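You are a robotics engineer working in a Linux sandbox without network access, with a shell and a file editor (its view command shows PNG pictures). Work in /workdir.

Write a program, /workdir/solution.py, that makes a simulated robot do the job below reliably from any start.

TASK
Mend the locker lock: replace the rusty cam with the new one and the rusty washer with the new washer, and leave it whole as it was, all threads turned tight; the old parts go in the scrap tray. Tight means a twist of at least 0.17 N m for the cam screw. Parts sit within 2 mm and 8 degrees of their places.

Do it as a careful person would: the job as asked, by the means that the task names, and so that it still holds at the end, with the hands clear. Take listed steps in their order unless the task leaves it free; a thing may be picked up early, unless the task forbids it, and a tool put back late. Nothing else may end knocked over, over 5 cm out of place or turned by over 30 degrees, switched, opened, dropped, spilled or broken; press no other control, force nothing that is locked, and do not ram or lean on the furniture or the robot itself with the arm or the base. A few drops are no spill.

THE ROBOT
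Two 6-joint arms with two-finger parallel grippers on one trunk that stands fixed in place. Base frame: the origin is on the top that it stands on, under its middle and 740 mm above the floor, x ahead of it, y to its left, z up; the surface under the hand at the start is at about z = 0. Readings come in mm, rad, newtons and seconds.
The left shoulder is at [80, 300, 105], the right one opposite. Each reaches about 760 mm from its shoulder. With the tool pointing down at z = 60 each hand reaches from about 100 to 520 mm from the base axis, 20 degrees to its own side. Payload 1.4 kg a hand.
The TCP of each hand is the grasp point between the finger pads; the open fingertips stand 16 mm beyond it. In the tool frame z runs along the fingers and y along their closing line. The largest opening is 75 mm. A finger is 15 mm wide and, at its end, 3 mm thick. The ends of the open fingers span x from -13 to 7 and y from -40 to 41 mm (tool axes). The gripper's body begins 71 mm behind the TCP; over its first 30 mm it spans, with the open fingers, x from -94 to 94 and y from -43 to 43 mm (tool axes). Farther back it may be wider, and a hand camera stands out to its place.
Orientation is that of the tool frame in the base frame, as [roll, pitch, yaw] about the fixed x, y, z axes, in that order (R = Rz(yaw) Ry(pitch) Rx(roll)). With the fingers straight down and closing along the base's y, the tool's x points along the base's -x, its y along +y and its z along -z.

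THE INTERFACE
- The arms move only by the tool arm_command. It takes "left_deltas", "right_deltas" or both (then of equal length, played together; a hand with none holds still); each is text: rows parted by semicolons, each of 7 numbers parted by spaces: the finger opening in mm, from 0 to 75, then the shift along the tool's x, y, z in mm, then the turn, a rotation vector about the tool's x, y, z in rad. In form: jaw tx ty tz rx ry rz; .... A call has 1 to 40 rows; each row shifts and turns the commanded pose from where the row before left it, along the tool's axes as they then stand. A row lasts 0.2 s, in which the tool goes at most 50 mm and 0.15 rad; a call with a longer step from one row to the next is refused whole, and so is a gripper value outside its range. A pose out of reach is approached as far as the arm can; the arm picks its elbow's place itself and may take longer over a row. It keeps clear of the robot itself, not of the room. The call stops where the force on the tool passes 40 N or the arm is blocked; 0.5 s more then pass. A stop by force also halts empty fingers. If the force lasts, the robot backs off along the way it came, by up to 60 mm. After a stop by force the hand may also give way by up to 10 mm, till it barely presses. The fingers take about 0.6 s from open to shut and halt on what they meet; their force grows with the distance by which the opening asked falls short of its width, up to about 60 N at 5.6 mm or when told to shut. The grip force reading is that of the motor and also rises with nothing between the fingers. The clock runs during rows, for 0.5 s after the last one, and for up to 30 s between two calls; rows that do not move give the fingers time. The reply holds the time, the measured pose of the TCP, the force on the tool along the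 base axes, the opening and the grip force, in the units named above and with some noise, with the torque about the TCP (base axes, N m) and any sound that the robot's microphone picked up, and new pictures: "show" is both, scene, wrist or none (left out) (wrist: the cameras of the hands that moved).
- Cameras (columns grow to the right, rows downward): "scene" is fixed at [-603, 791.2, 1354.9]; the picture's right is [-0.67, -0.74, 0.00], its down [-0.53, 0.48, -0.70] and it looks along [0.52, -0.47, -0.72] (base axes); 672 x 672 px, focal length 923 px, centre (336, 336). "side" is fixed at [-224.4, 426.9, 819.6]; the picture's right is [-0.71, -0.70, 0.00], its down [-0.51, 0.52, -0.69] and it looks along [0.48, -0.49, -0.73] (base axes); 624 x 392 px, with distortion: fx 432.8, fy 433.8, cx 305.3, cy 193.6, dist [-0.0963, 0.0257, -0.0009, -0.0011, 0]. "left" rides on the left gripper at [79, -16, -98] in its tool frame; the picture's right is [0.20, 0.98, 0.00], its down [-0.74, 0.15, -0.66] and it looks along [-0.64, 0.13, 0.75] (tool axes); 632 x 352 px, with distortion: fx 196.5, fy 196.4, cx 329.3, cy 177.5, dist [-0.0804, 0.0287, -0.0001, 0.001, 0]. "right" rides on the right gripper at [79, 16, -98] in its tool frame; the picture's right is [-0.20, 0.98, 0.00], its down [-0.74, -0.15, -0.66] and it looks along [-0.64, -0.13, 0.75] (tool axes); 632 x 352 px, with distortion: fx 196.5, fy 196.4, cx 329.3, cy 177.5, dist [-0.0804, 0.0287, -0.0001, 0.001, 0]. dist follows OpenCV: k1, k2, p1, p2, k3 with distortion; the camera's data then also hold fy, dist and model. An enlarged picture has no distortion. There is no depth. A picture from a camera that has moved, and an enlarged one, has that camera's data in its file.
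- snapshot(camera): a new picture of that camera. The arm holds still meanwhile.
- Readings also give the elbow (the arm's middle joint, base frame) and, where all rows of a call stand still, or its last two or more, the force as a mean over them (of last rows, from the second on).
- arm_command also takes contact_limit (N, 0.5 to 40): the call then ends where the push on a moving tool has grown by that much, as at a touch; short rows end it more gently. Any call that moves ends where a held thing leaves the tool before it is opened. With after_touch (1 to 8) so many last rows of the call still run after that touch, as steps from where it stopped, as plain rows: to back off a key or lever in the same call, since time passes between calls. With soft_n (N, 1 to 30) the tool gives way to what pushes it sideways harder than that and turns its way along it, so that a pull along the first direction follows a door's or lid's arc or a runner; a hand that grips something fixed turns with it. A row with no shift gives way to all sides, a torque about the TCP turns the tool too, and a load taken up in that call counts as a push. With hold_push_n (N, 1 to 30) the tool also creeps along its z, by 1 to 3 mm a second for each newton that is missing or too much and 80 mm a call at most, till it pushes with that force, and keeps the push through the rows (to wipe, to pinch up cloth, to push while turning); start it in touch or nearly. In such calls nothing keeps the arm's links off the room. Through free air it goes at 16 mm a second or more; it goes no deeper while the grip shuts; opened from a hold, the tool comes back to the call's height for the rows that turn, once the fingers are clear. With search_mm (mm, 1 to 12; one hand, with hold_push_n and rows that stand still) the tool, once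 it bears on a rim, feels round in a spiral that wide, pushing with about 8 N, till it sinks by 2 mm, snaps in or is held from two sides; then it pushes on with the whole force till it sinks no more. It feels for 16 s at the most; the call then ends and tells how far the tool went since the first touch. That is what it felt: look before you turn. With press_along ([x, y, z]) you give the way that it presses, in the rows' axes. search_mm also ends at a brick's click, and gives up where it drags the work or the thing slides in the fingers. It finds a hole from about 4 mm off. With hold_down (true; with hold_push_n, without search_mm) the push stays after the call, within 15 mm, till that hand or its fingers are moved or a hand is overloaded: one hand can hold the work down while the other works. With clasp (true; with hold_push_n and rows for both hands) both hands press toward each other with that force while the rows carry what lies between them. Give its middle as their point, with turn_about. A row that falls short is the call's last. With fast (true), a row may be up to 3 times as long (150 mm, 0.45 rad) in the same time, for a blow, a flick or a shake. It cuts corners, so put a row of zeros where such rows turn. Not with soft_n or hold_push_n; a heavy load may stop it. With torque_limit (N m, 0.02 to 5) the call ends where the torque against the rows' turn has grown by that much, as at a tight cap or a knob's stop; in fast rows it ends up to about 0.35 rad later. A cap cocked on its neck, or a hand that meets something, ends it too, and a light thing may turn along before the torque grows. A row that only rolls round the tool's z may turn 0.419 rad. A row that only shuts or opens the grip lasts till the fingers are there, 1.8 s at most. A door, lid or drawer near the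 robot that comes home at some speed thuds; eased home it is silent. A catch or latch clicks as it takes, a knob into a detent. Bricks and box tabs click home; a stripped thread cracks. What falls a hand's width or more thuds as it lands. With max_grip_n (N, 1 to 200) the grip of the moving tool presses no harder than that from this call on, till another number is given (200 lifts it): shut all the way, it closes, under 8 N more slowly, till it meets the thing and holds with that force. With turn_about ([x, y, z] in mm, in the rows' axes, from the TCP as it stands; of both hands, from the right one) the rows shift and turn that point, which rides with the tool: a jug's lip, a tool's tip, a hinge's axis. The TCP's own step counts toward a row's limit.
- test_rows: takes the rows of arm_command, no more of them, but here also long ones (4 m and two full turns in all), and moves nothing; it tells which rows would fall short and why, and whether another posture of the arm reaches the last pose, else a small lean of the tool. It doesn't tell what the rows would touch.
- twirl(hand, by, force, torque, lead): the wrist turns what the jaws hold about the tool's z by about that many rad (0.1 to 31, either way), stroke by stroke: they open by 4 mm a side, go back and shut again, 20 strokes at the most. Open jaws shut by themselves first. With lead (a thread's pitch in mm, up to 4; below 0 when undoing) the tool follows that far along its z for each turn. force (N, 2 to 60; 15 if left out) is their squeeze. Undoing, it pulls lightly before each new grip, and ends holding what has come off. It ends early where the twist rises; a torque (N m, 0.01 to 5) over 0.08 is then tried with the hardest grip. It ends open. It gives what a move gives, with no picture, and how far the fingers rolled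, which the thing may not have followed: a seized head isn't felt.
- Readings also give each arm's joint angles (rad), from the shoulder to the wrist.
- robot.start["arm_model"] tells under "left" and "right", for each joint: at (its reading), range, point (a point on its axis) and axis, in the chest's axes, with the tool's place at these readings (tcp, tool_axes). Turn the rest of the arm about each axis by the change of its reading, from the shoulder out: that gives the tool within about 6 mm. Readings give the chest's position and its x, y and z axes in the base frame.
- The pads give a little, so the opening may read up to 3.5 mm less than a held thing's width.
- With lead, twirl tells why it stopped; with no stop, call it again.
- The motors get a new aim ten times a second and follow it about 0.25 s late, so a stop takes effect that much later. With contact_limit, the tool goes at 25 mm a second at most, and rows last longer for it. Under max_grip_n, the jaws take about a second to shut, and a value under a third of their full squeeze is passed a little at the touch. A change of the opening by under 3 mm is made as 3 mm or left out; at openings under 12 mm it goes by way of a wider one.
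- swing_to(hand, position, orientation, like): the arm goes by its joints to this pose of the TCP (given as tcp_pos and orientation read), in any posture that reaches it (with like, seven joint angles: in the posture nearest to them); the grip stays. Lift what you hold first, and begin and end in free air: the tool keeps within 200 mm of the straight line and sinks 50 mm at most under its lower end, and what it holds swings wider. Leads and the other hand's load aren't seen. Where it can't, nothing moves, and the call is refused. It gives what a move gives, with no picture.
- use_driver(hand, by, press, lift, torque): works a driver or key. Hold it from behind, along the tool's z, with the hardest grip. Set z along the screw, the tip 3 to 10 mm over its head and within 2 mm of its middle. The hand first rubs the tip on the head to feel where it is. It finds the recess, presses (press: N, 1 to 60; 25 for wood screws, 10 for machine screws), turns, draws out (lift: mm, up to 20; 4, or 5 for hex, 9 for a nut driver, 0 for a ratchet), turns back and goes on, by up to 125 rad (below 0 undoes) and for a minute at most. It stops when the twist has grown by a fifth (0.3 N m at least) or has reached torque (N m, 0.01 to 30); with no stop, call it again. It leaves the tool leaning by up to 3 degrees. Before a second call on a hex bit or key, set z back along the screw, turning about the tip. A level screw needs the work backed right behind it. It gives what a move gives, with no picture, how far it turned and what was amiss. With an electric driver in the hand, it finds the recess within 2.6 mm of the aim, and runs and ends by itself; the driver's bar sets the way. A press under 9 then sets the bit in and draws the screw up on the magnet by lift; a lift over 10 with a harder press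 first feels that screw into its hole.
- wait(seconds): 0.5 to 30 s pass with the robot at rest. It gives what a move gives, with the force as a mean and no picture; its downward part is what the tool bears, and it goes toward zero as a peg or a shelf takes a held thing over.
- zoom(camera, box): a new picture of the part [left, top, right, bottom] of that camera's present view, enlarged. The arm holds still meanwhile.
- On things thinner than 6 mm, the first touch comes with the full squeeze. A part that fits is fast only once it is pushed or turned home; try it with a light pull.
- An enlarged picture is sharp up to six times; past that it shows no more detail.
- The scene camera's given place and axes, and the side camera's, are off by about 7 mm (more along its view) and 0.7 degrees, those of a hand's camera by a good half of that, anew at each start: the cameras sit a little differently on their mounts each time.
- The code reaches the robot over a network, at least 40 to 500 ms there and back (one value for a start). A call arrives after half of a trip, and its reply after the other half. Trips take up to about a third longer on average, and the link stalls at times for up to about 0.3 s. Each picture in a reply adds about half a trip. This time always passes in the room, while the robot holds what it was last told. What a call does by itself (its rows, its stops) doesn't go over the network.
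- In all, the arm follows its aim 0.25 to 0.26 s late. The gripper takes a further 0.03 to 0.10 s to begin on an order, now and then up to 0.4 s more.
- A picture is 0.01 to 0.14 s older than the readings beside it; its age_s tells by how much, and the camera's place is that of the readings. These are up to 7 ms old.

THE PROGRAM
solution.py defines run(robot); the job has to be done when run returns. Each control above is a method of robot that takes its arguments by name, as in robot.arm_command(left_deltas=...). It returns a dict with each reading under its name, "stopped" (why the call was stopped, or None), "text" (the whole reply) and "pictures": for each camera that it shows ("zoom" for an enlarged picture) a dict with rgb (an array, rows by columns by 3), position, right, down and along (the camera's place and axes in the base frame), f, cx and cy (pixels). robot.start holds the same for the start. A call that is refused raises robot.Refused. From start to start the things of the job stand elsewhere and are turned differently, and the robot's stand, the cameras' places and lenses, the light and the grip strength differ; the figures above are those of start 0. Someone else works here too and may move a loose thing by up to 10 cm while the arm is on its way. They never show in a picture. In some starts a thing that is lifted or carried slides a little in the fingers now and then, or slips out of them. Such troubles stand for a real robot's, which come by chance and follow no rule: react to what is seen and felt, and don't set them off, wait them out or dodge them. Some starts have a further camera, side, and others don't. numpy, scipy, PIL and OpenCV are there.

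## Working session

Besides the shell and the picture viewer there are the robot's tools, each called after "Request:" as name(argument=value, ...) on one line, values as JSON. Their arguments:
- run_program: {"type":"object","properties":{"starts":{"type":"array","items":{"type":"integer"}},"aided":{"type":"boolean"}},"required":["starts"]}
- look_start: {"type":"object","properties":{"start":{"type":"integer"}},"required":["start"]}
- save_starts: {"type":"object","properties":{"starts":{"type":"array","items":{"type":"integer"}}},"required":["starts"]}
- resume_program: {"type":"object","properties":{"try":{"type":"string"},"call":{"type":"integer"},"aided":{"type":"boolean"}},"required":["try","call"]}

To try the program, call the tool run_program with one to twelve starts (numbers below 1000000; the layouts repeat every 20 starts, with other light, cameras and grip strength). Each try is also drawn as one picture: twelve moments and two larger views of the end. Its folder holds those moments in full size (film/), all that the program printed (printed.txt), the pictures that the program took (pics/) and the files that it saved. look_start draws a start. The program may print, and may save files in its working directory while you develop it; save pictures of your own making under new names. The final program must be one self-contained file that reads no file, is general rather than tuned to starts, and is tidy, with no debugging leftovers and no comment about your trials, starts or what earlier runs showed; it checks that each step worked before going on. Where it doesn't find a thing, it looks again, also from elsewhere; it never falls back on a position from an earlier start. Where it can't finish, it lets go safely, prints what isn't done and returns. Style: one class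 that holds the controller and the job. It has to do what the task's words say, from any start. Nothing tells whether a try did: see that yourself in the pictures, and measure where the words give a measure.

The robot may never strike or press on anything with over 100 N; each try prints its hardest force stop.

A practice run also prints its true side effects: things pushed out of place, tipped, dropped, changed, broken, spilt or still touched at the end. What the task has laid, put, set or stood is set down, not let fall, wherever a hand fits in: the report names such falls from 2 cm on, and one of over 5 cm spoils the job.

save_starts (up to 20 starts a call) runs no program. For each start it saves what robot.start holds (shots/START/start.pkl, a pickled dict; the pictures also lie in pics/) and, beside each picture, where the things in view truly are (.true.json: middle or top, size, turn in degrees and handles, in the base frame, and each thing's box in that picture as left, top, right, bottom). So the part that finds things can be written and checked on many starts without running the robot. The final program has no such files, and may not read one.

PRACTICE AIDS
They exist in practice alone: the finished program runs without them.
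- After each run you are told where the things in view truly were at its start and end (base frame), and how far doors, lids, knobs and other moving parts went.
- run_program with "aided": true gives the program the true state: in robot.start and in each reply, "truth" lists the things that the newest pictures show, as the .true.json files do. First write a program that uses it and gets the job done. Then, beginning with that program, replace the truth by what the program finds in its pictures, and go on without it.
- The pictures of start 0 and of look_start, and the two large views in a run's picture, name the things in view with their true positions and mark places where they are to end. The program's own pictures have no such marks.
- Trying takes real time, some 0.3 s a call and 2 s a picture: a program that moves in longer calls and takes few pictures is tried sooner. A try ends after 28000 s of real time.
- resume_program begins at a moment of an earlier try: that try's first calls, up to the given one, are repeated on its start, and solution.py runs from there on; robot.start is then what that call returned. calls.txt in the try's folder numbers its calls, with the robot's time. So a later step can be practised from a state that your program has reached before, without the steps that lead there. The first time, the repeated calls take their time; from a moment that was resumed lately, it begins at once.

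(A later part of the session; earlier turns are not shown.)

```bash
cd /workdir && sed -n 420,860p core.py
```

```text
        for turn in (spin(*tilt) @ frame(around[:3, :3]) @ spin(z=yaw) for tilt in tilts for yaw in yaws):
            rows = facing(shape, apply(inverse(turn), eye))
            rows = rows[(rows[:, 6] == 0) | (radius < 100)]
            rows = rows[::max(1, len(rows) // 80)]
            ends = apply(turn, [rows[:, :3], rows[:, :3] + rows[:, 3:6]]) - eye
            points, ahead = eye[:2] - ends[..., :2] * eye[2] / ends[..., 2:]
            across = np.arctan2(*(ahead - points).T[::-1]) * 8 / np.pi + 4
            score = gather(maps, points, np.round(across).astype(int) % 8)
            if colour:
                score *= .25 + gather(maps, shape.face @ turn[:2, :2].T, [8] * len(shape.face))
            y, x = np.unravel_index(score.argmax(), score.shape)
            found.append((score[y, x], plane @ shift((x - free) / scale, (y - free) / scale) @ turn))
    return sorted(found, key=lambda each: -each[0])


def measure(view, shape, starts, colour=None, least=.55, share=.25, **options):
    """The best fit of a shape from several first poses, or None if the shape isn't there."""
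    best = max((fit(view, shape, pose, **options) for pose in starts), key=lambda each: each.score)
    if best.score < least or best.share < share:
        return None
    if colour:
        pixels = project(view, apply(best.pose, prism(shape.face, 0)))
        rgb = sample(view.image, pixels)[unscreened(view, pixels)]
        glare = np.clip((rgb[:, 1] - 170) / 50, 0, 1) * (shape.size < 50)
        if len(rgb) == 0 or np.maximum(likeness(rgb, colour), glare).mean() < .35:
            return None
    return best.pose


def search(view, shape, guess, radius, colour=None, yaws=(-6, 0, 6), heights=(-5, 0, 5), tilts=((0, 0),),
           **options):
    """The pose of a shape within a radius of a guess, or None."""
    starts = [pose for _, pose in candidates(view, shape, colour, guess, radius, yaws, heights, tilts)[:5]]
    return measure(view, shape, [guess] + starts, colour, reach=shape.size / 18, **options)


def search_red(view, shape, guess):
    """The level pose near a guess in which a shape best covers what is red in the picture, or None."""
    pixels = np.mgrid[4:view.image.shape[1]:10, 4:view.image.shape[0]:10].reshape(2, -1).T.astype(float)
    pixels = pixels[unscreened(view, pixels)]
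    red = np.clip((tint(sample(view.image, pixels))[:, 0] - .5) / .25, 0, 1)

    def placed(change):
        return guess @ shift(*change[:3]) @ spin(z=change[3])

    def cover(change):
        return .5 - .5 * np.tanh(beyond(view, apply(placed(change), shape.hull), pixels) / 10)

    def misfit(change):
        return np.r_[(cover(change) - red) * (1 + red) / 2, change / (60, 60, 12, 180)]

    best = min((least_squares(misfit, [0, 0, 0, yaw], max_nfev=20) for yaw in (-45, 0, 45, 90)),
               key=lambda each: each.cost).x
    shared, either = np.minimum(cover(best), red).sum(), np.maximum(cover(best), red).sum()
    return placed(best) if shared > max(40, either / 2) else None


# ------------------------------------------------------------------------------------ the robot

JOINTS = [0, 1, 3, 4, 5, 6]
DEAD_BAND = np.array([8, 25, 17, 19, 19, 13]) * 1e-3  # rad that a joint may rest off its command
BREAKAWAY = np.array([[10, 30, 20, 19, 18, 12], [10, 22, 20, 19, 18, 12]]) * 1e-3
JOINT_SETS = np.array(list(product([0, 1], repeat=6))[1:], float)
FINGERTIPS, SCREW_TIP = shift(z=16), shift(z=-10)
TRAVEL_HEIGHT, FREE_AHEAD, FOOT_ROOM = 130, 370, 200
HOVER = 30  # height over a grip from which it is looked at
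HEAD_WIDTH = 11
HEAD_GRIP = 1.7  # height of the fingertips over the underside of the screw's flange
HEAD_HOLD = shift(z=HEAD_GRIP) @ reaching(0)
FLANGE_HOLD, FLANGE_LEAN = shift(-1.4, 0, -13.7), 31  # a screw lies at twice that lean
UPRIGHT = .9  # cosine of the greatest tilt at which the screw counts as standing
ON_SPINDLE = 2.8  # height of a plate that lies on the spindle's end
SNUG, TIGHT = .1, (.22, .2, .18)  # N m; the lower twists are for fingers that slip at the higher
RUN_UP = 45  # degrees of free turn, which a stop on torque needs to tell the joints' friction
AIMS = [(0, 0), (0, -.5), (0, .5), (.7, 0), (-.7, 0), (0, -1), (0, 1)]  # tried around a hole's middle
LEANS = (0, 5, 10, 15, 20, 25, 30, -10)
STEEP_GRIPS = [(37, 0), (44, 0), (44, 6)]  # lean, and mm short of the middle of a part in a tight spot
PARKING_COST, RELAY_COST, HOPELESS = 12, 60, 400
PLATE_GRIP, FULL_GRIP = 25, 200  # N; a hard squeeze can shoot a plate out of the fingertips
OLD_PARTS, NEW_PARTS = ("rusty cam", "rusty washer"), ("new washer", "new cam")
SPOTS = {"tray": list(product((-20, 0, 20), (-10, 0, 10), (-26,))), "board": [(-43, -18, 0), (43, -18, 0)]}
STROKE = 105  # degrees that the hand turns to either side of the arm's direction
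VIEWPOINTS = [(200, 190, 10), (300, 200, 0), (240, 110, 60),  # x, y and heading toward the middle
              (300, 330, -20), (170, 100, 30), (340, 80, 30), (230, 300, 90), (200, 380, -30)]


class Unfinished(Exception):
    """A step that could not be done."""


class LockRepair:
    def __init__(self, robot):
        self.robot = robot
        self.left, self.right = self.hands = [self.make_hand(name) for name in ("left", "right")]
        self.places, self.ring, self.laid, self.failed = {}, {}, [], []
        self.screw_parked = False
        self.read(robot.start)
        for hand in self.hands:
            hand.aim, hand.command = hand.joints, hand.pose
            hand.stated_mount = inverse(hand.pose) @ camera_pose(robot.start["pictures"][hand.name])
            hand.mount = hand.stated_mount

    # -- kinematics

    def make_hand(self, name):
        start = self.robot.start
        model, picture = start["arm_model"][name], start["pictures"][name]
        chest = np.array(start["chest position"])
        axes = np.array(model["axis"])[JOINTS]
        tool = Rotation.from_matrix(np.array(model["tool_axes"]).T).as_matrix()
        return Record(
            name=name, side=1 if name == "left" else -1, jaw=75, held=None, lock=None,
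            rest=np.array(model["at"])[JOINTS], limits=np.array(model["range"])[JOINTS] + (.015, -.015),
            points=np.array(model["point"])[JOINTS] + chest,
            axes=axes / np.linalg.norm(axes, axis=1)[:, None],
            tool=frame(tool, model["tcp"] + chest), breakaway=BREAKAWAY.copy(),
            focal=picture["f"], centre=np.array([picture["cx"], picture["cy"]]),
            size=np.array(picture["rgb"].shape[1::-1]))

    @staticmethod
    def forward(hand, joints):
        """The tool's pose and Jacobian at these joint angles."""
        pose, axes, points = np.eye(4), [], []
        for axis, point, angle in zip(hand.axes, hand.points, joints - hand.rest):
            axes.append(pose[:3, :3] @ axis)
            points.append(apply(pose, point))
            turn = rotation(axis * angle)
            pose = pose @ frame(turn, point - turn @ point)
        pose = pose @ hand.tool
        return pose, np.vstack([np.cross(axes, pose[:3, 3] - points).T, np.transpose(axes)])

    @staticmethod
    def miss(pose, goal):
        return np.r_[goal[:3, 3] - pose[:3, 3], rotvec(goal @ inverse(pose))]

    def approach(self, hand, goal, joints):
        """The joint angles near these that come closest to a pose, and by how many mm they miss it."""
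        low, high = hand.limits.T
        weight = np.array([1, 1, 1, 200, 200, 200])
        for _ in range(16):
            pose, jacobian = self.forward(hand, joints)
            error, jacobian = self.miss(pose, goal) * weight, jacobian * weight[:, None]
            if np.abs(error).max() < .002:
                break
            pull = jacobian.T @ error
            jacobian *= np.where(pull < 0, joints > low, joints < high)
            damping = np.eye(6) * (1 + np.linalg.norm(error))
            step = np.linalg.solve(jacobian.T @ jacobian + damping, jacobian.T @ error)
            joints = np.clip(joints + step * .3 / max(.3, np.abs(step).max()), low, high)
        return joints, np.linalg.norm(error)

    def posture(self, hand, goal, margin=.04):
        """Joint angles for a pose, and whether they reach it with a margin to their limits."""
        bearing = self.bearing(hand, goal[:3, 3])
        base, roll = np.radians([bearing, wrap(yaw_of(goal) + 180 - bearing)]) * np.sign(hand.axes[[0, 5], 2])
        joints, missed = self.approach(hand, goal, np.array([base, .4, 1.5, 1.1, np.pi / 2, roll]))
        return joints, missed < .1 and np.abs(joints[:, None] - hand.limits).min() > margin

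    @staticmethod
    def bearing(hand, point):
        x, y = point[:2] - hand.points[0, :2]
        return np.degrees(np.arctan2(y, x))

    # -- motion

    def read(self, reply):
        """Take in the readings, and note how far a held thing has come."""
        for hand in self.hands:
            held = self.holds(hand)
            turn = Rotation.from_euler("xyz", reply[hand.name + "_orientation"]).as_matrix()
            hand.pose = frame(turn, reply[hand.name + "_tcp_pos"])
            coarse = np.array(reply[hand.name + "_joint angles"])[JOINTS]
            hand.joints = self.approach(hand, hand.pose, coarse)[0]
            hand.width = reply[hand.name + "_gripper_width"]
            if held and (self.holds(hand) or reply["stopped"]):
                self.places[hand.held.name] = level(hand.pose @ hand.held.pose)
        return reply

    @staticmethod
    def holds(hand):
        return hand.held is not None and hand.width > max(hand.held.width - 12, 6)

    def aim_here(self):
        """Command the poses that the hands have, since a stop leaves both commands at unknown places."""
        for hand in self.hands:
            hand.aim, hand.command = hand.joints, hand.pose
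            angles = Rotation.from_matrix(hand.pose[:3, :3]).as_euler("xyz")
            with suppress(self.robot.Refused):
                self.read(self.robot.swing_to(hand=hand.name, position=hand.pose[:3, 3].tolist(),
                                              orientation=angles.tolist(),
                                              like=np.insert(hand.joints, 2, 0).tolist()))

    def stations(self, hand, start, end):
        """The fewest tool poses between two sets of joint angles such that each step fits a row."""
        count = int(np.abs(end - start).max() / .145) + 1
        while True:
            poses = [self.forward(hand, joints)[0] for joints in np.linspace(start, end, count + 1)]
            steps = [self.miss(a, b) for a, b in zip(poses, poses[1:])]
            if all(np.linalg.norm(s[:3]) < 30 and np.linalg.norm(s[3:]) < .145 for s in steps):
                return poses[1:]
            count += 1

    @staticmethod
    def row(hand, pose):
        """The row that takes the command to a pose, rounded as the robot does, so no error adds up."""
        step = inverse(hand.command) @ pose
        move, turn = step[:3, 3].round(1), np.radians(np.degrees(rotvec(step)).round(2))
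        hand.command = hand.command @ frame(rotation(turn), move)
        return " ".join(f"{x:.6f}" for x in (hand.jaw, *move, *turn))

    def play(self, hand, path, jaw=None, **limits):
        """Run through joint angles, a row or more for each. Tells why it was stopped, if it was."""
        if jaw is not None:
            hand.jaw = jaw
        rows = []
        for joints in np.clip(path, *hand.limits.T):
            rows += [self.row(hand, pose) for pose in self.stations(hand, hand.aim, joints)]
            hand.aim = joints
        for first in range(0, len(rows), 40):
            limits[hand.name + "_deltas"] = ";".join(rows[first:first + 40])
            reply = self.read(self.robot.arm_command(**limits))
            if reply["stopped"] or "out of reach" in reply["text"]:
                self.aim_here()
                return reply["stopped"] or "out of reach"
        return None

    def line(self, hand, goal, step=20, start=None):
        """Joint angles along the straight way to a pose, or as close to it as the arm gets."""
        joints = hand.aim if start is None else start
        pose, path = self.forward(hand, joints)[0], []
        whole = self.miss(pose, goal)
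        count = int(max(np.linalg.norm(whole[:3]) / step, np.linalg.norm(whole[3:]) / .14)) + 1
        for k in range(1, count + 1):
            joints = self.approach(hand, blend(pose, goal, k / count), joints)[0]
            path.append(joints)
        return path

    @staticmethod
    def shake(joints):
        """A dying shake about these joint angles, which leaves friction nothing to hold."""
        swing = DEAD_BAND * [1, 1, -1, 1, 1, 1]
        sizes = np.linspace(1.5, .9, 8) * np.resize([1, -1], 8)
        return [joints + swing * size for size in np.repeat(sizes, 2)] + [joints]

    def glide(self, hand, goal, **options):
        path = self.line(hand, goal)
        return self.play(hand, path + self.shake(path[-1]), **options)

    def overhead(self, hand, pose):
        """Joint angles at travel height over a pose, off the robot's feet and within the arm's reach."""
        pose = shift(z=max(0, TRAVEL_HEIGHT - pose[2, 3])) @ pose
        for away in self.from_feet(hand, pose):
            pose = shift(*away * (FOOT_ROOM / np.linalg.norm(away) - 1)) @ pose
        inward = spin(z=self.bearing(hand, pose[:3, 3]))[:3, 0] * -1
        for back in range(0, 70, 10):
            joints, reached = self.posture(hand, shift(*inward * back) @ pose)
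            if reached:
                break
        return joints

    @staticmethod
    def from_feet(hand, pose):
        """The ways to a pose from the arm's own foot and from the mast, where these are close."""
        ways = [pose[:2, 3] - foot for foot in (hand.points[0, :2], 0)]
        return [way for way in ways if np.linalg.norm(way) < FOOT_ROOM]

    def way_up(self, hand):
        return self.line(hand, self.forward(hand, self.overhead(hand, hand.command))[0])

    def crossing(self, hand, start, end):
        """Joint angles for a swing between two postures, drawn back from the leaflet behind the door."""
        limit = max(FREE_AHEAD, *(self.forward(hand, joints)[0][0, 3] for joints in (start, end)))
        path = []
        for joints in np.linspace(start, end, int(np.abs(end - start).max() / .13) + 2)[1:]:
            pose = self.forward(hand, joints)[0]
            path.append(self.approach(hand, shift(min(0, limit - pose[0, 3])) @ pose, joints)[0])
        return path

    def travel(self, hand, goal, **options):
        """Go up, across and down to a pose."""
        for _ in range(2):
            if np.linalg.norm((hand.pose - hand.command)[:3, 3]) > 30:
                self.aim_here()
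            path = self.way_up(hand)
            path += self.crossing(hand, path[-1], self.overhead(hand, goal))
            path += self.line(hand, goal, start=path[-1])
            if np.linalg.norm((self.forward(hand, path[-1])[0] - goal)[:3, 3]) > 40:
                break
            if not self.play(hand, path, **options) or np.linalg.norm((hand.pose - goal)[:3, 3]) < 15:
                return
        raise Unfinished(f"the {hand.name} hand's way is blocked")

    def rise(self, hand, height):
        self.play(hand, self.line(hand, shift(z=height) @ hand.pose, step=6, start=hand.joints))

    def trim(self, hand, goal, tolerance, tries=12, learn=True, point=FINGERTIPS):
        """Nudge single joints past their friction until a point of the tool is within mm and degrees.

        Tells whether it has come near.
        """
        weight = 1 / np.r_[tolerance[:3], np.radians([tolerance[3]] * 3)]
        while True:
            error = self.miss(hand.pose @ point, goal @ point)
            if tries <= 0 or (np.abs(error * weight) < (1, 1, 1, 2, 2, 2)).all():
                return np.linalg.norm(error[:3]) < 3.5
            jacobian = self.forward(hand, hand.joints)[1]
            jacobian[:3] += np.cross(jacobian[3:].T, hand.pose[:3, :3] @ point[:3, 3]).T
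            stopped = self.nudge(hand, self.best_nudge(jacobian * weight[:, None], error * weight), learn)
            tries -= 3 if stopped else 1

    @staticmethod
    def best_nudge(jacobian, error):
        """The joint steps that promise the least error, given that each step scatters."""
        effect = (jacobian ** 2).sum(0)
        choices = []
        for used in JOINT_SETS:
            part = jacobian * used
            step = np.linalg.solve(part.T @ part + np.diag(effect * .04), part.T @ error)
            scatter = effect @ (used * .0005 ** 2 + .04 * step ** 2)
            choices.append((((error - part @ step) ** 2).sum() + scatter, step))
        step = min(choices, key=lambda choice: choice[0])[1]
        return step * min(1, .03 / np.abs(step).max())

    def nudge(self, hand, step, learn=True):
        """Kick joints by a step and their friction. An overshoot always corrects what is known of that."""
        before, entry = hand.joints, ((step > 0).astype(int), np.arange(6))
        size = np.abs(step)
        kick = np.sign(step) * (hand.breakaway[entry] + np.minimum(size / .7, size + .003))
        stopped = self.play(hand, [before + kick, before + kick, before + step])
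        if not stopped:
            short = (size - (hand.joints - before) * np.sign(step)) * (size > 0)
            short = np.where(learn & (size < .008), short, np.minimum(short + .003, 0))
            hand.breakaway[entry] += np.clip(.5 * short, -.008, .002)
            hand.breakaway = np.clip(hand.breakaway, .4 * BREAKAWAY, 1.6 * BREAKAWAY)
        return stopped

    def set_jaw(self, hand, opening, **options):
        self.play(hand, [hand.aim], jaw=opening, **options)

    def let_go(self, hand, opening):
        """Take the push off the hand, open it and lift it away."""
        self.play(hand, [hand.joints])
        self.set_jaw(hand, opening)
        hand.held = None
        self.rise(hand, HOVER)

    def park(self, hand):
        self.travel(hand, shift(360, 400 * hand.side, 115) @ reaching(15 * hand.side))

    # -- sight

    def look(self, hand, point=None, span=56):
        """A picture from a hand's camera: all of its view, or so many mm around a point."""
        half, middle = hand.size / 2, hand.size / 2
        if point is not None:
            local = apply(inverse(hand.pose @ hand.mount), point)
            depth = max(local[2], 30)
            half = half * np.clip(span * hand.focal / depth / hand.size[1], 1 / 6, 1)
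            middle = np.clip(hand.centre + hand.focal * local[:2] / depth, half, hand.size - half)
        box = [int(round(x)) for x in (*(middle - half), *(middle + half))]
        picture = self.robot.zoom(camera=hand.name, box=box)["pictures"]["zoom"]
        hand.pose = camera_pose(picture) @ inverse(hand.stated_mount)
        view = make_view(picture, hand.pose @ hand.mount)
        view.screens = [silhouette(view, apply(hand.pose, solid), 4) for solid in finger_solids(hand.width)]
        return view

    def calibrate(self, hand):
        """Find out where the camera truly sits on the hand, from where it sees the fingertips."""
        for x, y, heading in VIEWPOINTS:
            self.travel(hand, self.viewpoint(hand, x, y, heading), jaw=60)
            self.read(self.robot.wait(seconds=.5))
            at_rest = hand.pose
            view = self.look(hand, apply(hand.pose, (3, 0, 8)), 55)
            hand.stated_mount = inverse(at_rest) @ hand.pose @ hand.stated_mount
            view.screens, tips = [], hand.pose @ shift(z=16)
            seen = search(view, fingertips(hand.width), tips, 20, yaws=(0,), heights=range(-9, 10, 3),
                          least=.64, slack=(9, 9, 9, .05, .05, .05))
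            if seen is not None:
                hand.mount = shift(*-(inverse(tips) @ seen)[:3, 3]) @ hand.mount
                return
        raise Unfinished(f"the {hand.name} camera doesn't show its fingers")

    @staticmethod
    def viewpoint(hand, x, y, heading):
        return shift(x, y * hand.side, 140) @ reaching(-heading * hand.side)

    def spot(self, hand, names):
        """Search a hand's whole view for things and note where they are. Gives those not found."""
        wide = self.look(hand)
        return [name for name in names if not self.spot_one(hand, wide, name)]

    def spot_one(self, hand, wide, name):
        shape, colour, heights = THINGS[name]
        ground, tried = shift(*apply(hand.pose, (-20, 0, 0))[:2]), []
        for score, guess in candidates(wide, shape, colour, ground, 230, range(0, shape.period, 12), heights):
            if score < .38 or len(tried) == 2:
                break
            if all(np.linalg.norm(guess[:2, 3] - other) > 30 for other in tried):
                tried.append(guess[:2, 3])
                if self.locate(hand, name, guess, 14 + shape.size / 5) is not None:
                    return True
        return False

    def locate(self, hand, name, guess, radius):
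        """Measure a thing near a guess and note where it is; None if it isn't there. It may lean."""
        shape, colour, heights = THINGS[name]
        if len(heights) == 1:
            guess = shift(z=heights[0] - guess[2, 3]) @ level(guess)
        view = self.look(hand, apply(guess, (*shape.face.mean(0), 0)), 1.25 * shape.size + 1.6 * radius)
        anew = radius > 10
        yaws, colour, least = (range(0, shape.period, 10), colour, .55) if anew else ((-6, 0, 6), None, .5)
        span, overlook = min(radius / 2, 12), (view.pose - guess)[2, 3]
        steps = np.linspace(-span, span, 3 + 2 * int(9 * span / max(overlook, 30)))
        pose = None
        if name in MOUNTED and self.on_lock(guess):
            pose = search(view, MOUNTED[name], guess, radius, colour, yaws, steps, least=least + .11 * anew)
        if pose is None:
            pose = search_red(view, shape, guess) if colour is RED else search(
                view, shape, guess, radius, colour, yaws, steps, least=least)
        if pose is None and anew and len(heights) > 1:
            pose = search(view, shape, level(guess), radius, colour, yaws, (-8, 4), shape.tilts)
        if pose is None or not -25 < pose[2, 3] < 90:
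            return None
        turn = yaw_of(inverse(guess) @ pose)
        self.places[name] = pose @ spin(z=wrap(turn, shape.period) - turn)
        return self.places[name]

    def see_door(self, hand, pose):
        """Measure the door's rim where it runs close to a pose; the lock tells that only roughly."""
        door = self.places["door"] = level(self.lock_for(hand))
        near = shift(*(inverse(door) @ pose)[:2, 3], -20)
        rim = DOOR_RIM - np.r_[near[:3, 3], np.zeros(4)]
        distances = np.linalg.norm(rim[:, :2], axis=1)
        if distances.min() < 80 and not self.on_lock(pose):
            seen = search(self.look(hand), Record(edges=rim[distances < 110], size=60), door @ near, 20,
                          yaws=(-4, 0, 4), heights=(0,), least=.7, share=.15, slack=(8, 8, 2, 2, 2, 4))
            if seen is not None:
                self.places["door"] = level(seen) @ inverse(near)

    def on_lock(self, pose):
        return np.linalg.norm((pose - self.places["lock"])[:3, 3]) < 25
```

```bash
cd /workdir && sed -n 860,1290p core.py
```

```text
        return np.linalg.norm((pose - self.places["lock"])[:3, 3]) < 25

    def survey(self, names, first):
        """Look from one place after another until all these things are found."""
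        for viewpoints in (VIEWPOINTS[:3], VIEWPOINTS[3:]):
            for hand in (first, self.other(first)):
                self.make_room(hand)
                for viewpoint in viewpoints:
                    with suppress(Unfinished):
                        self.travel(hand, self.viewpoint(hand, *viewpoint))
                    names = self.spot(hand, names)
                    if not names:
                        return
        raise Unfinished("not found: " + ", ".join(names))

    def find(self, hand, name):
        """Look for a thing anew: where it was or beneath that, all round, and then from other places."""
        known = self.places[name]
        if np.linalg.norm((hand.pose - known)[:2, 3]) > 120:
            self.make_room(hand)
            above = self.overhead(hand, shift(*known[:3, 3]) @ reaching(self.bearing(hand, known[:3, 3])))
            with suppress(Unfinished):
                self.travel(hand, self.forward(hand, above)[0])
        self.play(hand, self.way_up(hand))
        for height in (known[2, 3], *(z for z in THINGS[name][2] if abs(z - known[2, 3]) > 12)):
            if height < 80 and self.locate(hand, name, shift(z=height - known[2, 3]) @ known, 60) is not None:
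                return
        if self.spot(hand, [name]):
            self.survey([name], hand)

    def other(self, hand):
        return self.left if hand is self.right else self.right

    def make_room(self, hand):
        other = self.other(hand)
        for _ in range(3):
            if other.pose[1, 3] * other.side < 280:
                self.park(other)
                self.keep_screw()
    # -- turning the screw

    def see_cam(self, guess, radius, screw_height=None):
        """The pose of the cam on the lock, by a close look of the right hand, and the picture."""
        for wider in (0, 15, 30):
            view = self.look(self.right, apply(guess, (9, 0, 0)), 44 + 1.6 * (radius + wider))
            if screw_height is not None:
                view.screens.append(silhouette(view, apply(guess @ shift(z=screw_height), SCREW.head)))
            pose = search(view, STACK, guess, radius + wider)
            if pose is not None:
                return pose, view
        return None, view

    @staticmethod
    def over(thing, heading, height):
        """The tool pose that has the fingertips at a height over a thing."""
        return thing @ shift(z=height) @ reaching(heading - yaw_of(thing))

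    def map_lock(self):
        """Measure the lock all along a stroke, as the readings' error changes with the wrist's turn."""
        hand = self.right
        for _ in range(3):
            lock, self.ring = level(self.places["lock"]), {}
            headings = self.bearing(hand, lock[:3, 3]) + np.linspace(STROKE, -STROKE, 5)
            self.make_room(hand)
            self.travel(hand, self.over(lock, headings[0], 50), jaw=50)
            lock = self.locate(hand, "lock", lock, 40)
            for heading in headings:
                if lock is not None:
                    self.play(hand, self.orbit(lambda _: lock, heading, 22))
                    lock = self.ring[heading] = self.see_cam(lock, 12)[0]
            if lock is not None:
                self.places["lock"] = hand.lock = self.ring[headings[2]]
                self.places["door"] = level(hand.lock)
                return
            self.find(hand, "lock")
        raise Unfinished("the lock isn't to be seen from close by")

    def lock_at(self, heading):
        headings = sorted(self.ring)
        share = np.interp(heading, headings, range(len(headings)))
        index = min(int(share), len(headings) - 2)
        return blend(self.ring[headings[index]], self.ring[headings[index + 1]], share - index)

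    def heading(self, hand, pose):
        """Which way a tool pose faces, within half a turn of the arm's own direction."""
        bearing = self.bearing(hand, pose[:3, 3])
        return bearing + wrap(yaw_of(pose) + 180 - bearing)

    def orbit(self, lock_at, heading, height):
        """The right hand's way round the lock's axis to a heading, at a height over the cam."""
        hand = self.right
        first = self.heading(hand, hand.command)
        path = self.line(hand, self.over(lock_at(first), first, height))
        for between in np.linspace(first, heading, int(abs(heading - first) / 7.5) + 2)[1:]:
            path += self.line(hand, self.over(lock_at(between), between, height), start=path[-1])
        return path

    def twist(self, turn, pull=0, step=7.5, **limits):
        """Turn the gripped screw by so many degrees (undoing if above 0), aiming mm above its thread.

        Tells how far the hand turned, how far it rose beyond the thread's lead, and if the twist stopped it.
        """
        hand = self.right
        first = self.heading(hand, hand.pose)
        grip = inverse(self.lock_at(first)) @ hand.pose

        def threaded(angle):
            return self.lock_at(first + angle) @ shift(z=PITCH * angle / 360) @ spin(z=angle) @ grip

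        path = [hand.aim]
        for angle in np.linspace(0, turn, int(abs(turn) / step) + 2)[1:]:
            path += self.line(hand, shift(z=pull) @ threaded(angle), start=path[-1])
        stopped = self.play(hand, path[1:], **limits)
        turned = self.heading(hand, hand.pose) - first
        return Record(turned=turned, rise=(hand.pose - threaded(turned))[2, 3],
                      resisted="torque" in (stopped or "") and hand.width > 7)

    def see_screw(self, guess, height):
        """The pose of the screw that stands in the lock, or None, and its height over the cam."""
        cam, view = self.see_cam(guess, 5, height)
        if cam is None:
            return None, height
        view.screens.pop()
        starts = [cam @ shift(z=max(height + more, 0)) for more in (0, -.8, .8, -1.6, 1.6)]
        screw = measure(view, SCREW, starts, least=.4, slack=(.15, .15, 1, .1, .1, .1), reach=.5)
        return screw, (height if screw is None else (inverse(cam) @ screw)[2, 3])

    def pinch_head(self, screw, heading):
        """Shut the right hand on the head of a standing screw. Tells whether it has it."""
        hand = self.right
        for higher in (0, .8):
            if not self.trim(hand, self.over(screw, heading, HEAD_GRIP + higher), (1.2, 1.2, .55, 2.5)):
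                break
            self.set_jaw(hand, 0, max_grip_n=FULL_GRIP)
            width = hand.width
            if 7.5 < width < HEAD_WIDTH:
                return True
            self.set_jaw(hand, 24)
            if width < HEAD_WIDTH:
                break
        return False

    def grip_screw(self, heading, height):
        """Take the head of the screw that stands in the lock. Gives the screw's height."""
        for _ in range(5):
            self.play(self.right, self.orbit(self.lock_at, heading, height + 10), jaw=24)
            screw, height = self.see_screw(self.lock_at(heading), height)
            if screw is not None and self.pinch_head(screw, heading):
                return height
        raise Unfinished("the screw's head can't be gripped")

    def unscrew(self):
        """Undo the screw stroke by stroke under a light pull, until it comes away in the fingers."""
        hand, height = self.right, 0
        for _ in range(30):
            height = self.grip_screw(min(self.ring), height)
            stroke = self.twist(2 * STROKE, pull=14)
            if stroke.rise > 4 and hand.width > 7:
                hand.held = Record(name="screw", width=HEAD_WIDTH, pose=inverse(HEAD_HOLD))
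                return
            if hand.width > 7:
                self.twist(-15, pull=8)
                height += PITCH * (stroke.turned - 15) / 360
            self.set_jaw(hand, 24)
        raise Unfinished("the screw doesn't come out")

    def screw_in(self, height):
        """Turn the screw in stroke by stroke until it bears on the cam, and then tighten it."""
        for _ in range(20):
            run_up = RUN_UP * (height < .6)
            height = self.grip_screw(max(self.ring) - run_up, height)
            if run_up:
                self.twist(run_up)
            stroke = self.twist(-2 * STROKE, pull=-2, torque_limit=SNUG)
            self.set_jaw(self.right, 24)
            if (stroke.resisted and height < 1.2 or height < -.2) and self.tighten():
                return
            height = max(0, height + PITCH * (stroke.turned + run_up) / 360)
        raise Unfinished("the screw doesn't get tight")

    def tighten(self):
        """Turn the screw slowly onto its seat. Tells whether it withstood the twist that is asked for."""
        for torque in TIGHT:
            self.grip_screw(np.median(list(self.ring)), 0)
            back = self.twist(RUN_UP).turned
            stroke = self.twist(-RUN_UP - 28, pull=-3, step=2, torque_limit=torque)
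            self.set_jaw(self.right, 24)
            if stroke.resisted and back + stroke.turned < 12:
                return True
        return False

    # -- carrying the screw

    def see_held_screw(self, also=None):
        """Measure the held screw anew. Gives its pose, None if it is gone, and the picture."""
        hand = self.right
        middle = apply(hand.pose @ hand.held.pose, (0, 0, -5))
        view = self.look(hand, middle, 40) if also is None else self.look(hand, (middle + also) / 2, 52)
        if hand.width < 6:
            return None, view
        starts = [hand.pose @ inverse(HEAD_HOLD) @ shift(x, 0, 2.5) @ spin(y=tilt) @ shift(z=-2.5)
                  for x in np.arange(-2.8, 3, .7) for tilt in (0, -9, 9, -18, 18)]
        screw = measure(view, HELD_SCREW, starts, least=.5, slack=(1, 1, .2, 1, 4, .01), reach=.5)
        if screw is None:
            starts = [start @ shift(z=-1.5) for start in starts] + [hand.pose @ hand.held.pose]
            screw = measure(view, HELD_SCREW, starts, least=.5, slack=(2, 2, 1.5, 6, 10, .01), reach=1)
        if screw is not None:
            hand.held.pose = inverse(hand.pose) @ screw
            view.screens.append(silhouette(view, apply(screw, SCREW.hull), 4))
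        return screw, view

    def see_hole(self, shape, guess, radius):
        """Measure the held screw and the thing with the hole beneath it. Gives the latter, or None."""
        screw, view = self.see_held_screw(guess[:3, 3])
        if screw is None:
            return None
        return search(view, shape, guess, radius, yaws=(-4, 0, 4), heights=(-radius / 3, 0, radius / 3),
                      least=.5, slack=(4, 4, 3, 1, 1, 2))

    def follow_hole(self, shape, guess):
        """Measure the thing with the hole again, while the screw is close over it."""
        hand = self.right
        view = self.look(hand, guess[:3, 3], 52)
        view.screens.append(silhouette(view, apply(hand.pose @ hand.held.pose, SCREW.hull), 8))
        seen = search(view, shape, guess, 4, yaws=(0,), heights=(-1.5, 0, 1.5), least=.5,
                      slack=(3, 3, 2, .7, .7, 1.5))
        return guess if seen is None or np.linalg.norm((seen - guess)[:3, 3]) > 4.5 else seen

    def over_hole(self, hole, heading, height):
        """The tool pose that holds the screw upright with its tip at a height over a hole."""
        tip = hole @ shift(z=height) @ spin(z=heading - yaw_of(hole))
        return self.holding_at(self.right, tip @ inverse(SCREW_TIP))

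    def lower_screw(self, shape, hole, heading):
        """Steer the held screw's tip into a hole by sight. Tells whether it is in."""
        hand = self.right
        for height, radius in ((20, 12), (9, 6)):
            self.glide(hand, self.over_hole(hole, heading, height))
            hole = self.see_hole(shape, hole, radius)
            if hole is None:
                return False
        tip = hand.held.pose @ SCREW_TIP
        self.trim(hand, self.over_hole(hole, heading, 3), (.8, .8, 1, 3), 3, point=tip)
        for aim in AIMS:
            presses, before = 0, np.inf
            for _ in range(12):
                if not self.holds(hand):
                    return False
                hole = self.follow_hole(shape, hole)
                target = hole @ spin(z=heading - yaw_of(hole)) @ shift(*aim)
                *aside, height = (inverse(target) @ hand.pose @ tip)[:3, 3]
                aside = np.linalg.norm(aside)
                if aside < 2.5 and height < (-2.1 if presses < 5 else -1):
                    return True
                if presses > (2 if height > -.6 else 4):
                    break
                presses += bool(presses or height < -.6 or (aside < .55 and height < 2.2))
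                hover = np.clip(height + .5, 1.2, 2.1) if aside > max(.55, .75 * before) else 1.2
                goal, before = self.over_hole(target, heading, height - 1.5 if presses else hover), aside
                self.trim(hand, goal, (.25, .25, .6, 4), 1, height > 2, tip)
        return False

    def start_thread(self):
        """Put the held screw in the spindle and turn it until it withstands a pull."""
        hand, heading = self.right, max(self.ring)
        for _ in range(6):
            self.keep_screw()
            self.make_room(hand)
            self.travel(hand, self.over_hole(self.lock_at(heading), heading, 40))
            if self.lower_screw(OPEN_LOCK, self.lock_at(heading), heading):
                self.twist(-2 * STROKE, pull=-9)
                self.play(hand, [hand.joints])
                before = hand.pose
                self.rise(hand, 14)
                if (hand.pose - before)[2, 3] < 5 or hand.width < 6:
                    self.let_go(hand, 24)
                    return
            self.rise(hand, 20)
        raise Unfinished("the screw's thread doesn't catch")

    @staticmethod
    def on_flange(screw, heading, lean):
        return shift(*apply(screw, (0, 0, .5))) @ spin(z=heading) @ spin(y=180 - lean) @ FLANGE_HOLD

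    def screw_grip(self, screw, heading, lean):
        """The tool pose on a standing screw's head, or on a toppled one's flange from the head's side."""
        if screw[2, 2] > UPRIGHT:
            return self.over(screw, heading, HEAD_GRIP)
        tip = heading if screw[2, 2] < -UPRIGHT else np.degrees(np.arctan2(-screw[1, 2], -screw[0, 2]))
        if abs(wrap(heading - tip)) < 90:
            return self.on_flange(screw, tip, lean)
        return self.on_flange(screw, tip + 180, -lean)

    def plan_heading(self, pose_at):
        """The heading that gives the right hand's best pose at the screw, or None if none will do."""
        hand, obstacles = self.right, self.obstacles(self.right, "screw")
        costs = {heading: self.awkwardness(hand, pose_at(heading), 24, obstacles)
                 for heading in self.bearing(hand, pose_at(0)[:3, 3]) + np.arange(-105, 106, 15)}
        for heading in sorted(costs, key=costs.get):
            pose = pose_at(heading)
            if (tilt_of(pose) < 15 or costs[heading] < RELAY_COST) and self.within_reach(hand, pose, 8):
                return heading
        return None

    def block(self):
        return self.places["board"] @ shift(*BLOCK_AT, 12)

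    def at_block(self, heading):
        return self.over(level(self.block()), heading, HEAD_GRIP)

    def go_to_block(self):
        """Bring the right hand over the block, wherever it now is. Gives its pose and the heading."""
        hand = self.right
        for _ in range(4):
            heading, known = self.plan_heading(self.at_block), self.places["board"]
            if heading is None:
                break
            self.make_room(hand)
            self.travel(hand, shift(z=68) @ self.at_block(heading))
            board = self.locate(hand, "board", known, 40)
            if board is None:
                self.find(hand, "board")
            elif np.linalg.norm((board - known)[:2, 3]) < 20:
                self.see_door(hand, self.block())
                return self.block(), heading
        raise Unfinished("the block for the screw can't be reached")

    def park_screw(self):
        """Stand the screw in the block, which frees the right hand."""
        hand = self.right
        for _ in range(5):
            self.keep_screw()
            block, heading = self.go_to_block()
            if self.lower_screw(BLOCK, block, heading):
                before = hand.pose
                self.play(hand, self.line(hand, shift(z=-17) @ before, step=3, start=hand.joints))
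                if (before - hand.pose)[2, 3] > 4 and self.holds(hand):
                    self.let_go(hand, 24)
                    self.screw_parked = True
                    return
            self.failed.append(self.at_block(heading))
            self.rise(hand, 20)
        raise Unfinished("the screw doesn't go into the block")

    def close_in(self, grip):
        """Bring the open right hand just over a grip on the loose screw. Gives the screw's pose, or None."""
        hand, screw = self.right, self.places["screw"]
        self.failed.append(grip(screw))
        self.make_room(hand)
        self.travel(hand, shift(z=43) @ grip(screw), jaw=24)
        screw = self.locate(hand, "screw", screw, 24)
        if screw is not None:
            self.glide(hand, shift(z=28) @ grip(screw))
        for height in (18, 8):
            if screw is not None:
                self.trim(hand, shift(z=height) @ grip(screw), (1.5, 1.5, 1.5, 2), 5)
                screw = self.locate(hand, "screw", screw, 6)
        return screw

    def upend(self, screw, grip):
        """Pinch a toppled screw's flange, lean the hand the other way and set the screw down again."""
        hand, swung = self.right, partial(self.on_flange, screw, lean=np.degrees(np.arcsin(grip[2, 0])))
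        heading = self.plan_heading(swung)
        if heading is not None and self.trim(hand, grip, (1, 1, .6, 2.5)):
            self.set_jaw(hand, 0, max_grip_n=FULL_GRIP)
            self.rise(hand, 20)
            self.travel(hand, shift(z=25) @ swung(heading))
            self.glide(hand, shift(z=20) @ swung(heading))
            self.play(hand, self.line(hand, shift(z=-6) @ swung(heading), step=1.5))
        self.let_go(hand, 24)

    def take_screw(self):
        """Take the screw by its head, from the block or from wherever it has slipped to."""
        hand = self.right
        if self.screw_parked:
            self.places["screw"], self.screw_parked = self.go_to_block()[0], False
        for _ in range(14):
            hand.held = None
            self.set_jaw(hand, 24)
            self.find(hand, "screw")
            self.see_door(hand, self.places["screw"])
            for lean in (FLANGE_LEAN, 0):
                heading = self.plan_heading(partial(self.screw_grip, self.places["screw"], lean=lean))
                if heading is not None:
                    break
            else:
                break
            grip = partial(self.screw_grip, heading=heading, lean=lean)
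            screw = self.close_in(grip)
            if screw is not None and screw[2, 2] < UPRIGHT:
                self.upend(screw, grip(screw))
            elif screw is not None and self.pinch_head(screw, heading):
                hand.held = Record(name="screw", width=HEAD_WIDTH, pose=inverse(HEAD_HOLD))
                self.rise(hand, HOVER)
                if self.holds(hand):
                    return
        raise Unfinished("the screw can't be taken up")

    def keep_screw(self):
        held = self.right.held
        if held and held.name == "screw" and not self.holds(self.right):
            self.take_screw()

    # -- planning

    def obstacles(self, hand, name):
        found = [(np.eye(4), MAST), (self.places["door"], DOOR), (self.places["board"], FITTINGS),
                 (self.places["tray"], TRAY_WALLS)]
        if name == "new washer":
            found.append((self.places["board"] @ shift(24.5, 25, 11), CAM_BOX))
        if name == "screw":
            found.append((level(self.lock_for(hand)) @ shift(z=2), CAM_BOX))
        return [(inverse(pose @ shift(*top)), np.array([length, width]) / 2, radius)
                for pose, boxes in found for top, length, width, radius in boxes]

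    def lock_for(self, hand):
        return self.places["lock"] if hand.lock is None else hand.lock

    def awkwardness(self, hand, pose, opening, obstacles):
        """What speaks against a tool pose: a lean, a far-turned wrist, things close by, a failed try."""
        roll = abs(self.heading(hand, pose) - self.bearing(hand, pose[:3, 3]))
        slope = np.degrees(np.arcsin(pose[2, 1]))
        cost = (tilt_of(pose) / 9) ** 2 + (slope / 7) ** 2 + (roll / 70) ** 4
        for other in self.failed:
            way = self.miss(pose, other)
            cost += 9 * np.exp(-np.linalg.norm(way[3:]) / .4 - (np.linalg.norm(way[:3]) / 60) ** 2)
        points = apply(pose, hand_points(opening))
        for into, half, radius in obstacles:
            local = apply(into, points)
            beside = np.linalg.norm(np.maximum(np.abs(local[:, :2]) - half, 0), axis=1) - radius
            inside = np.minimum((np.abs(local[:, :2]) - half).max(1), 0)
```

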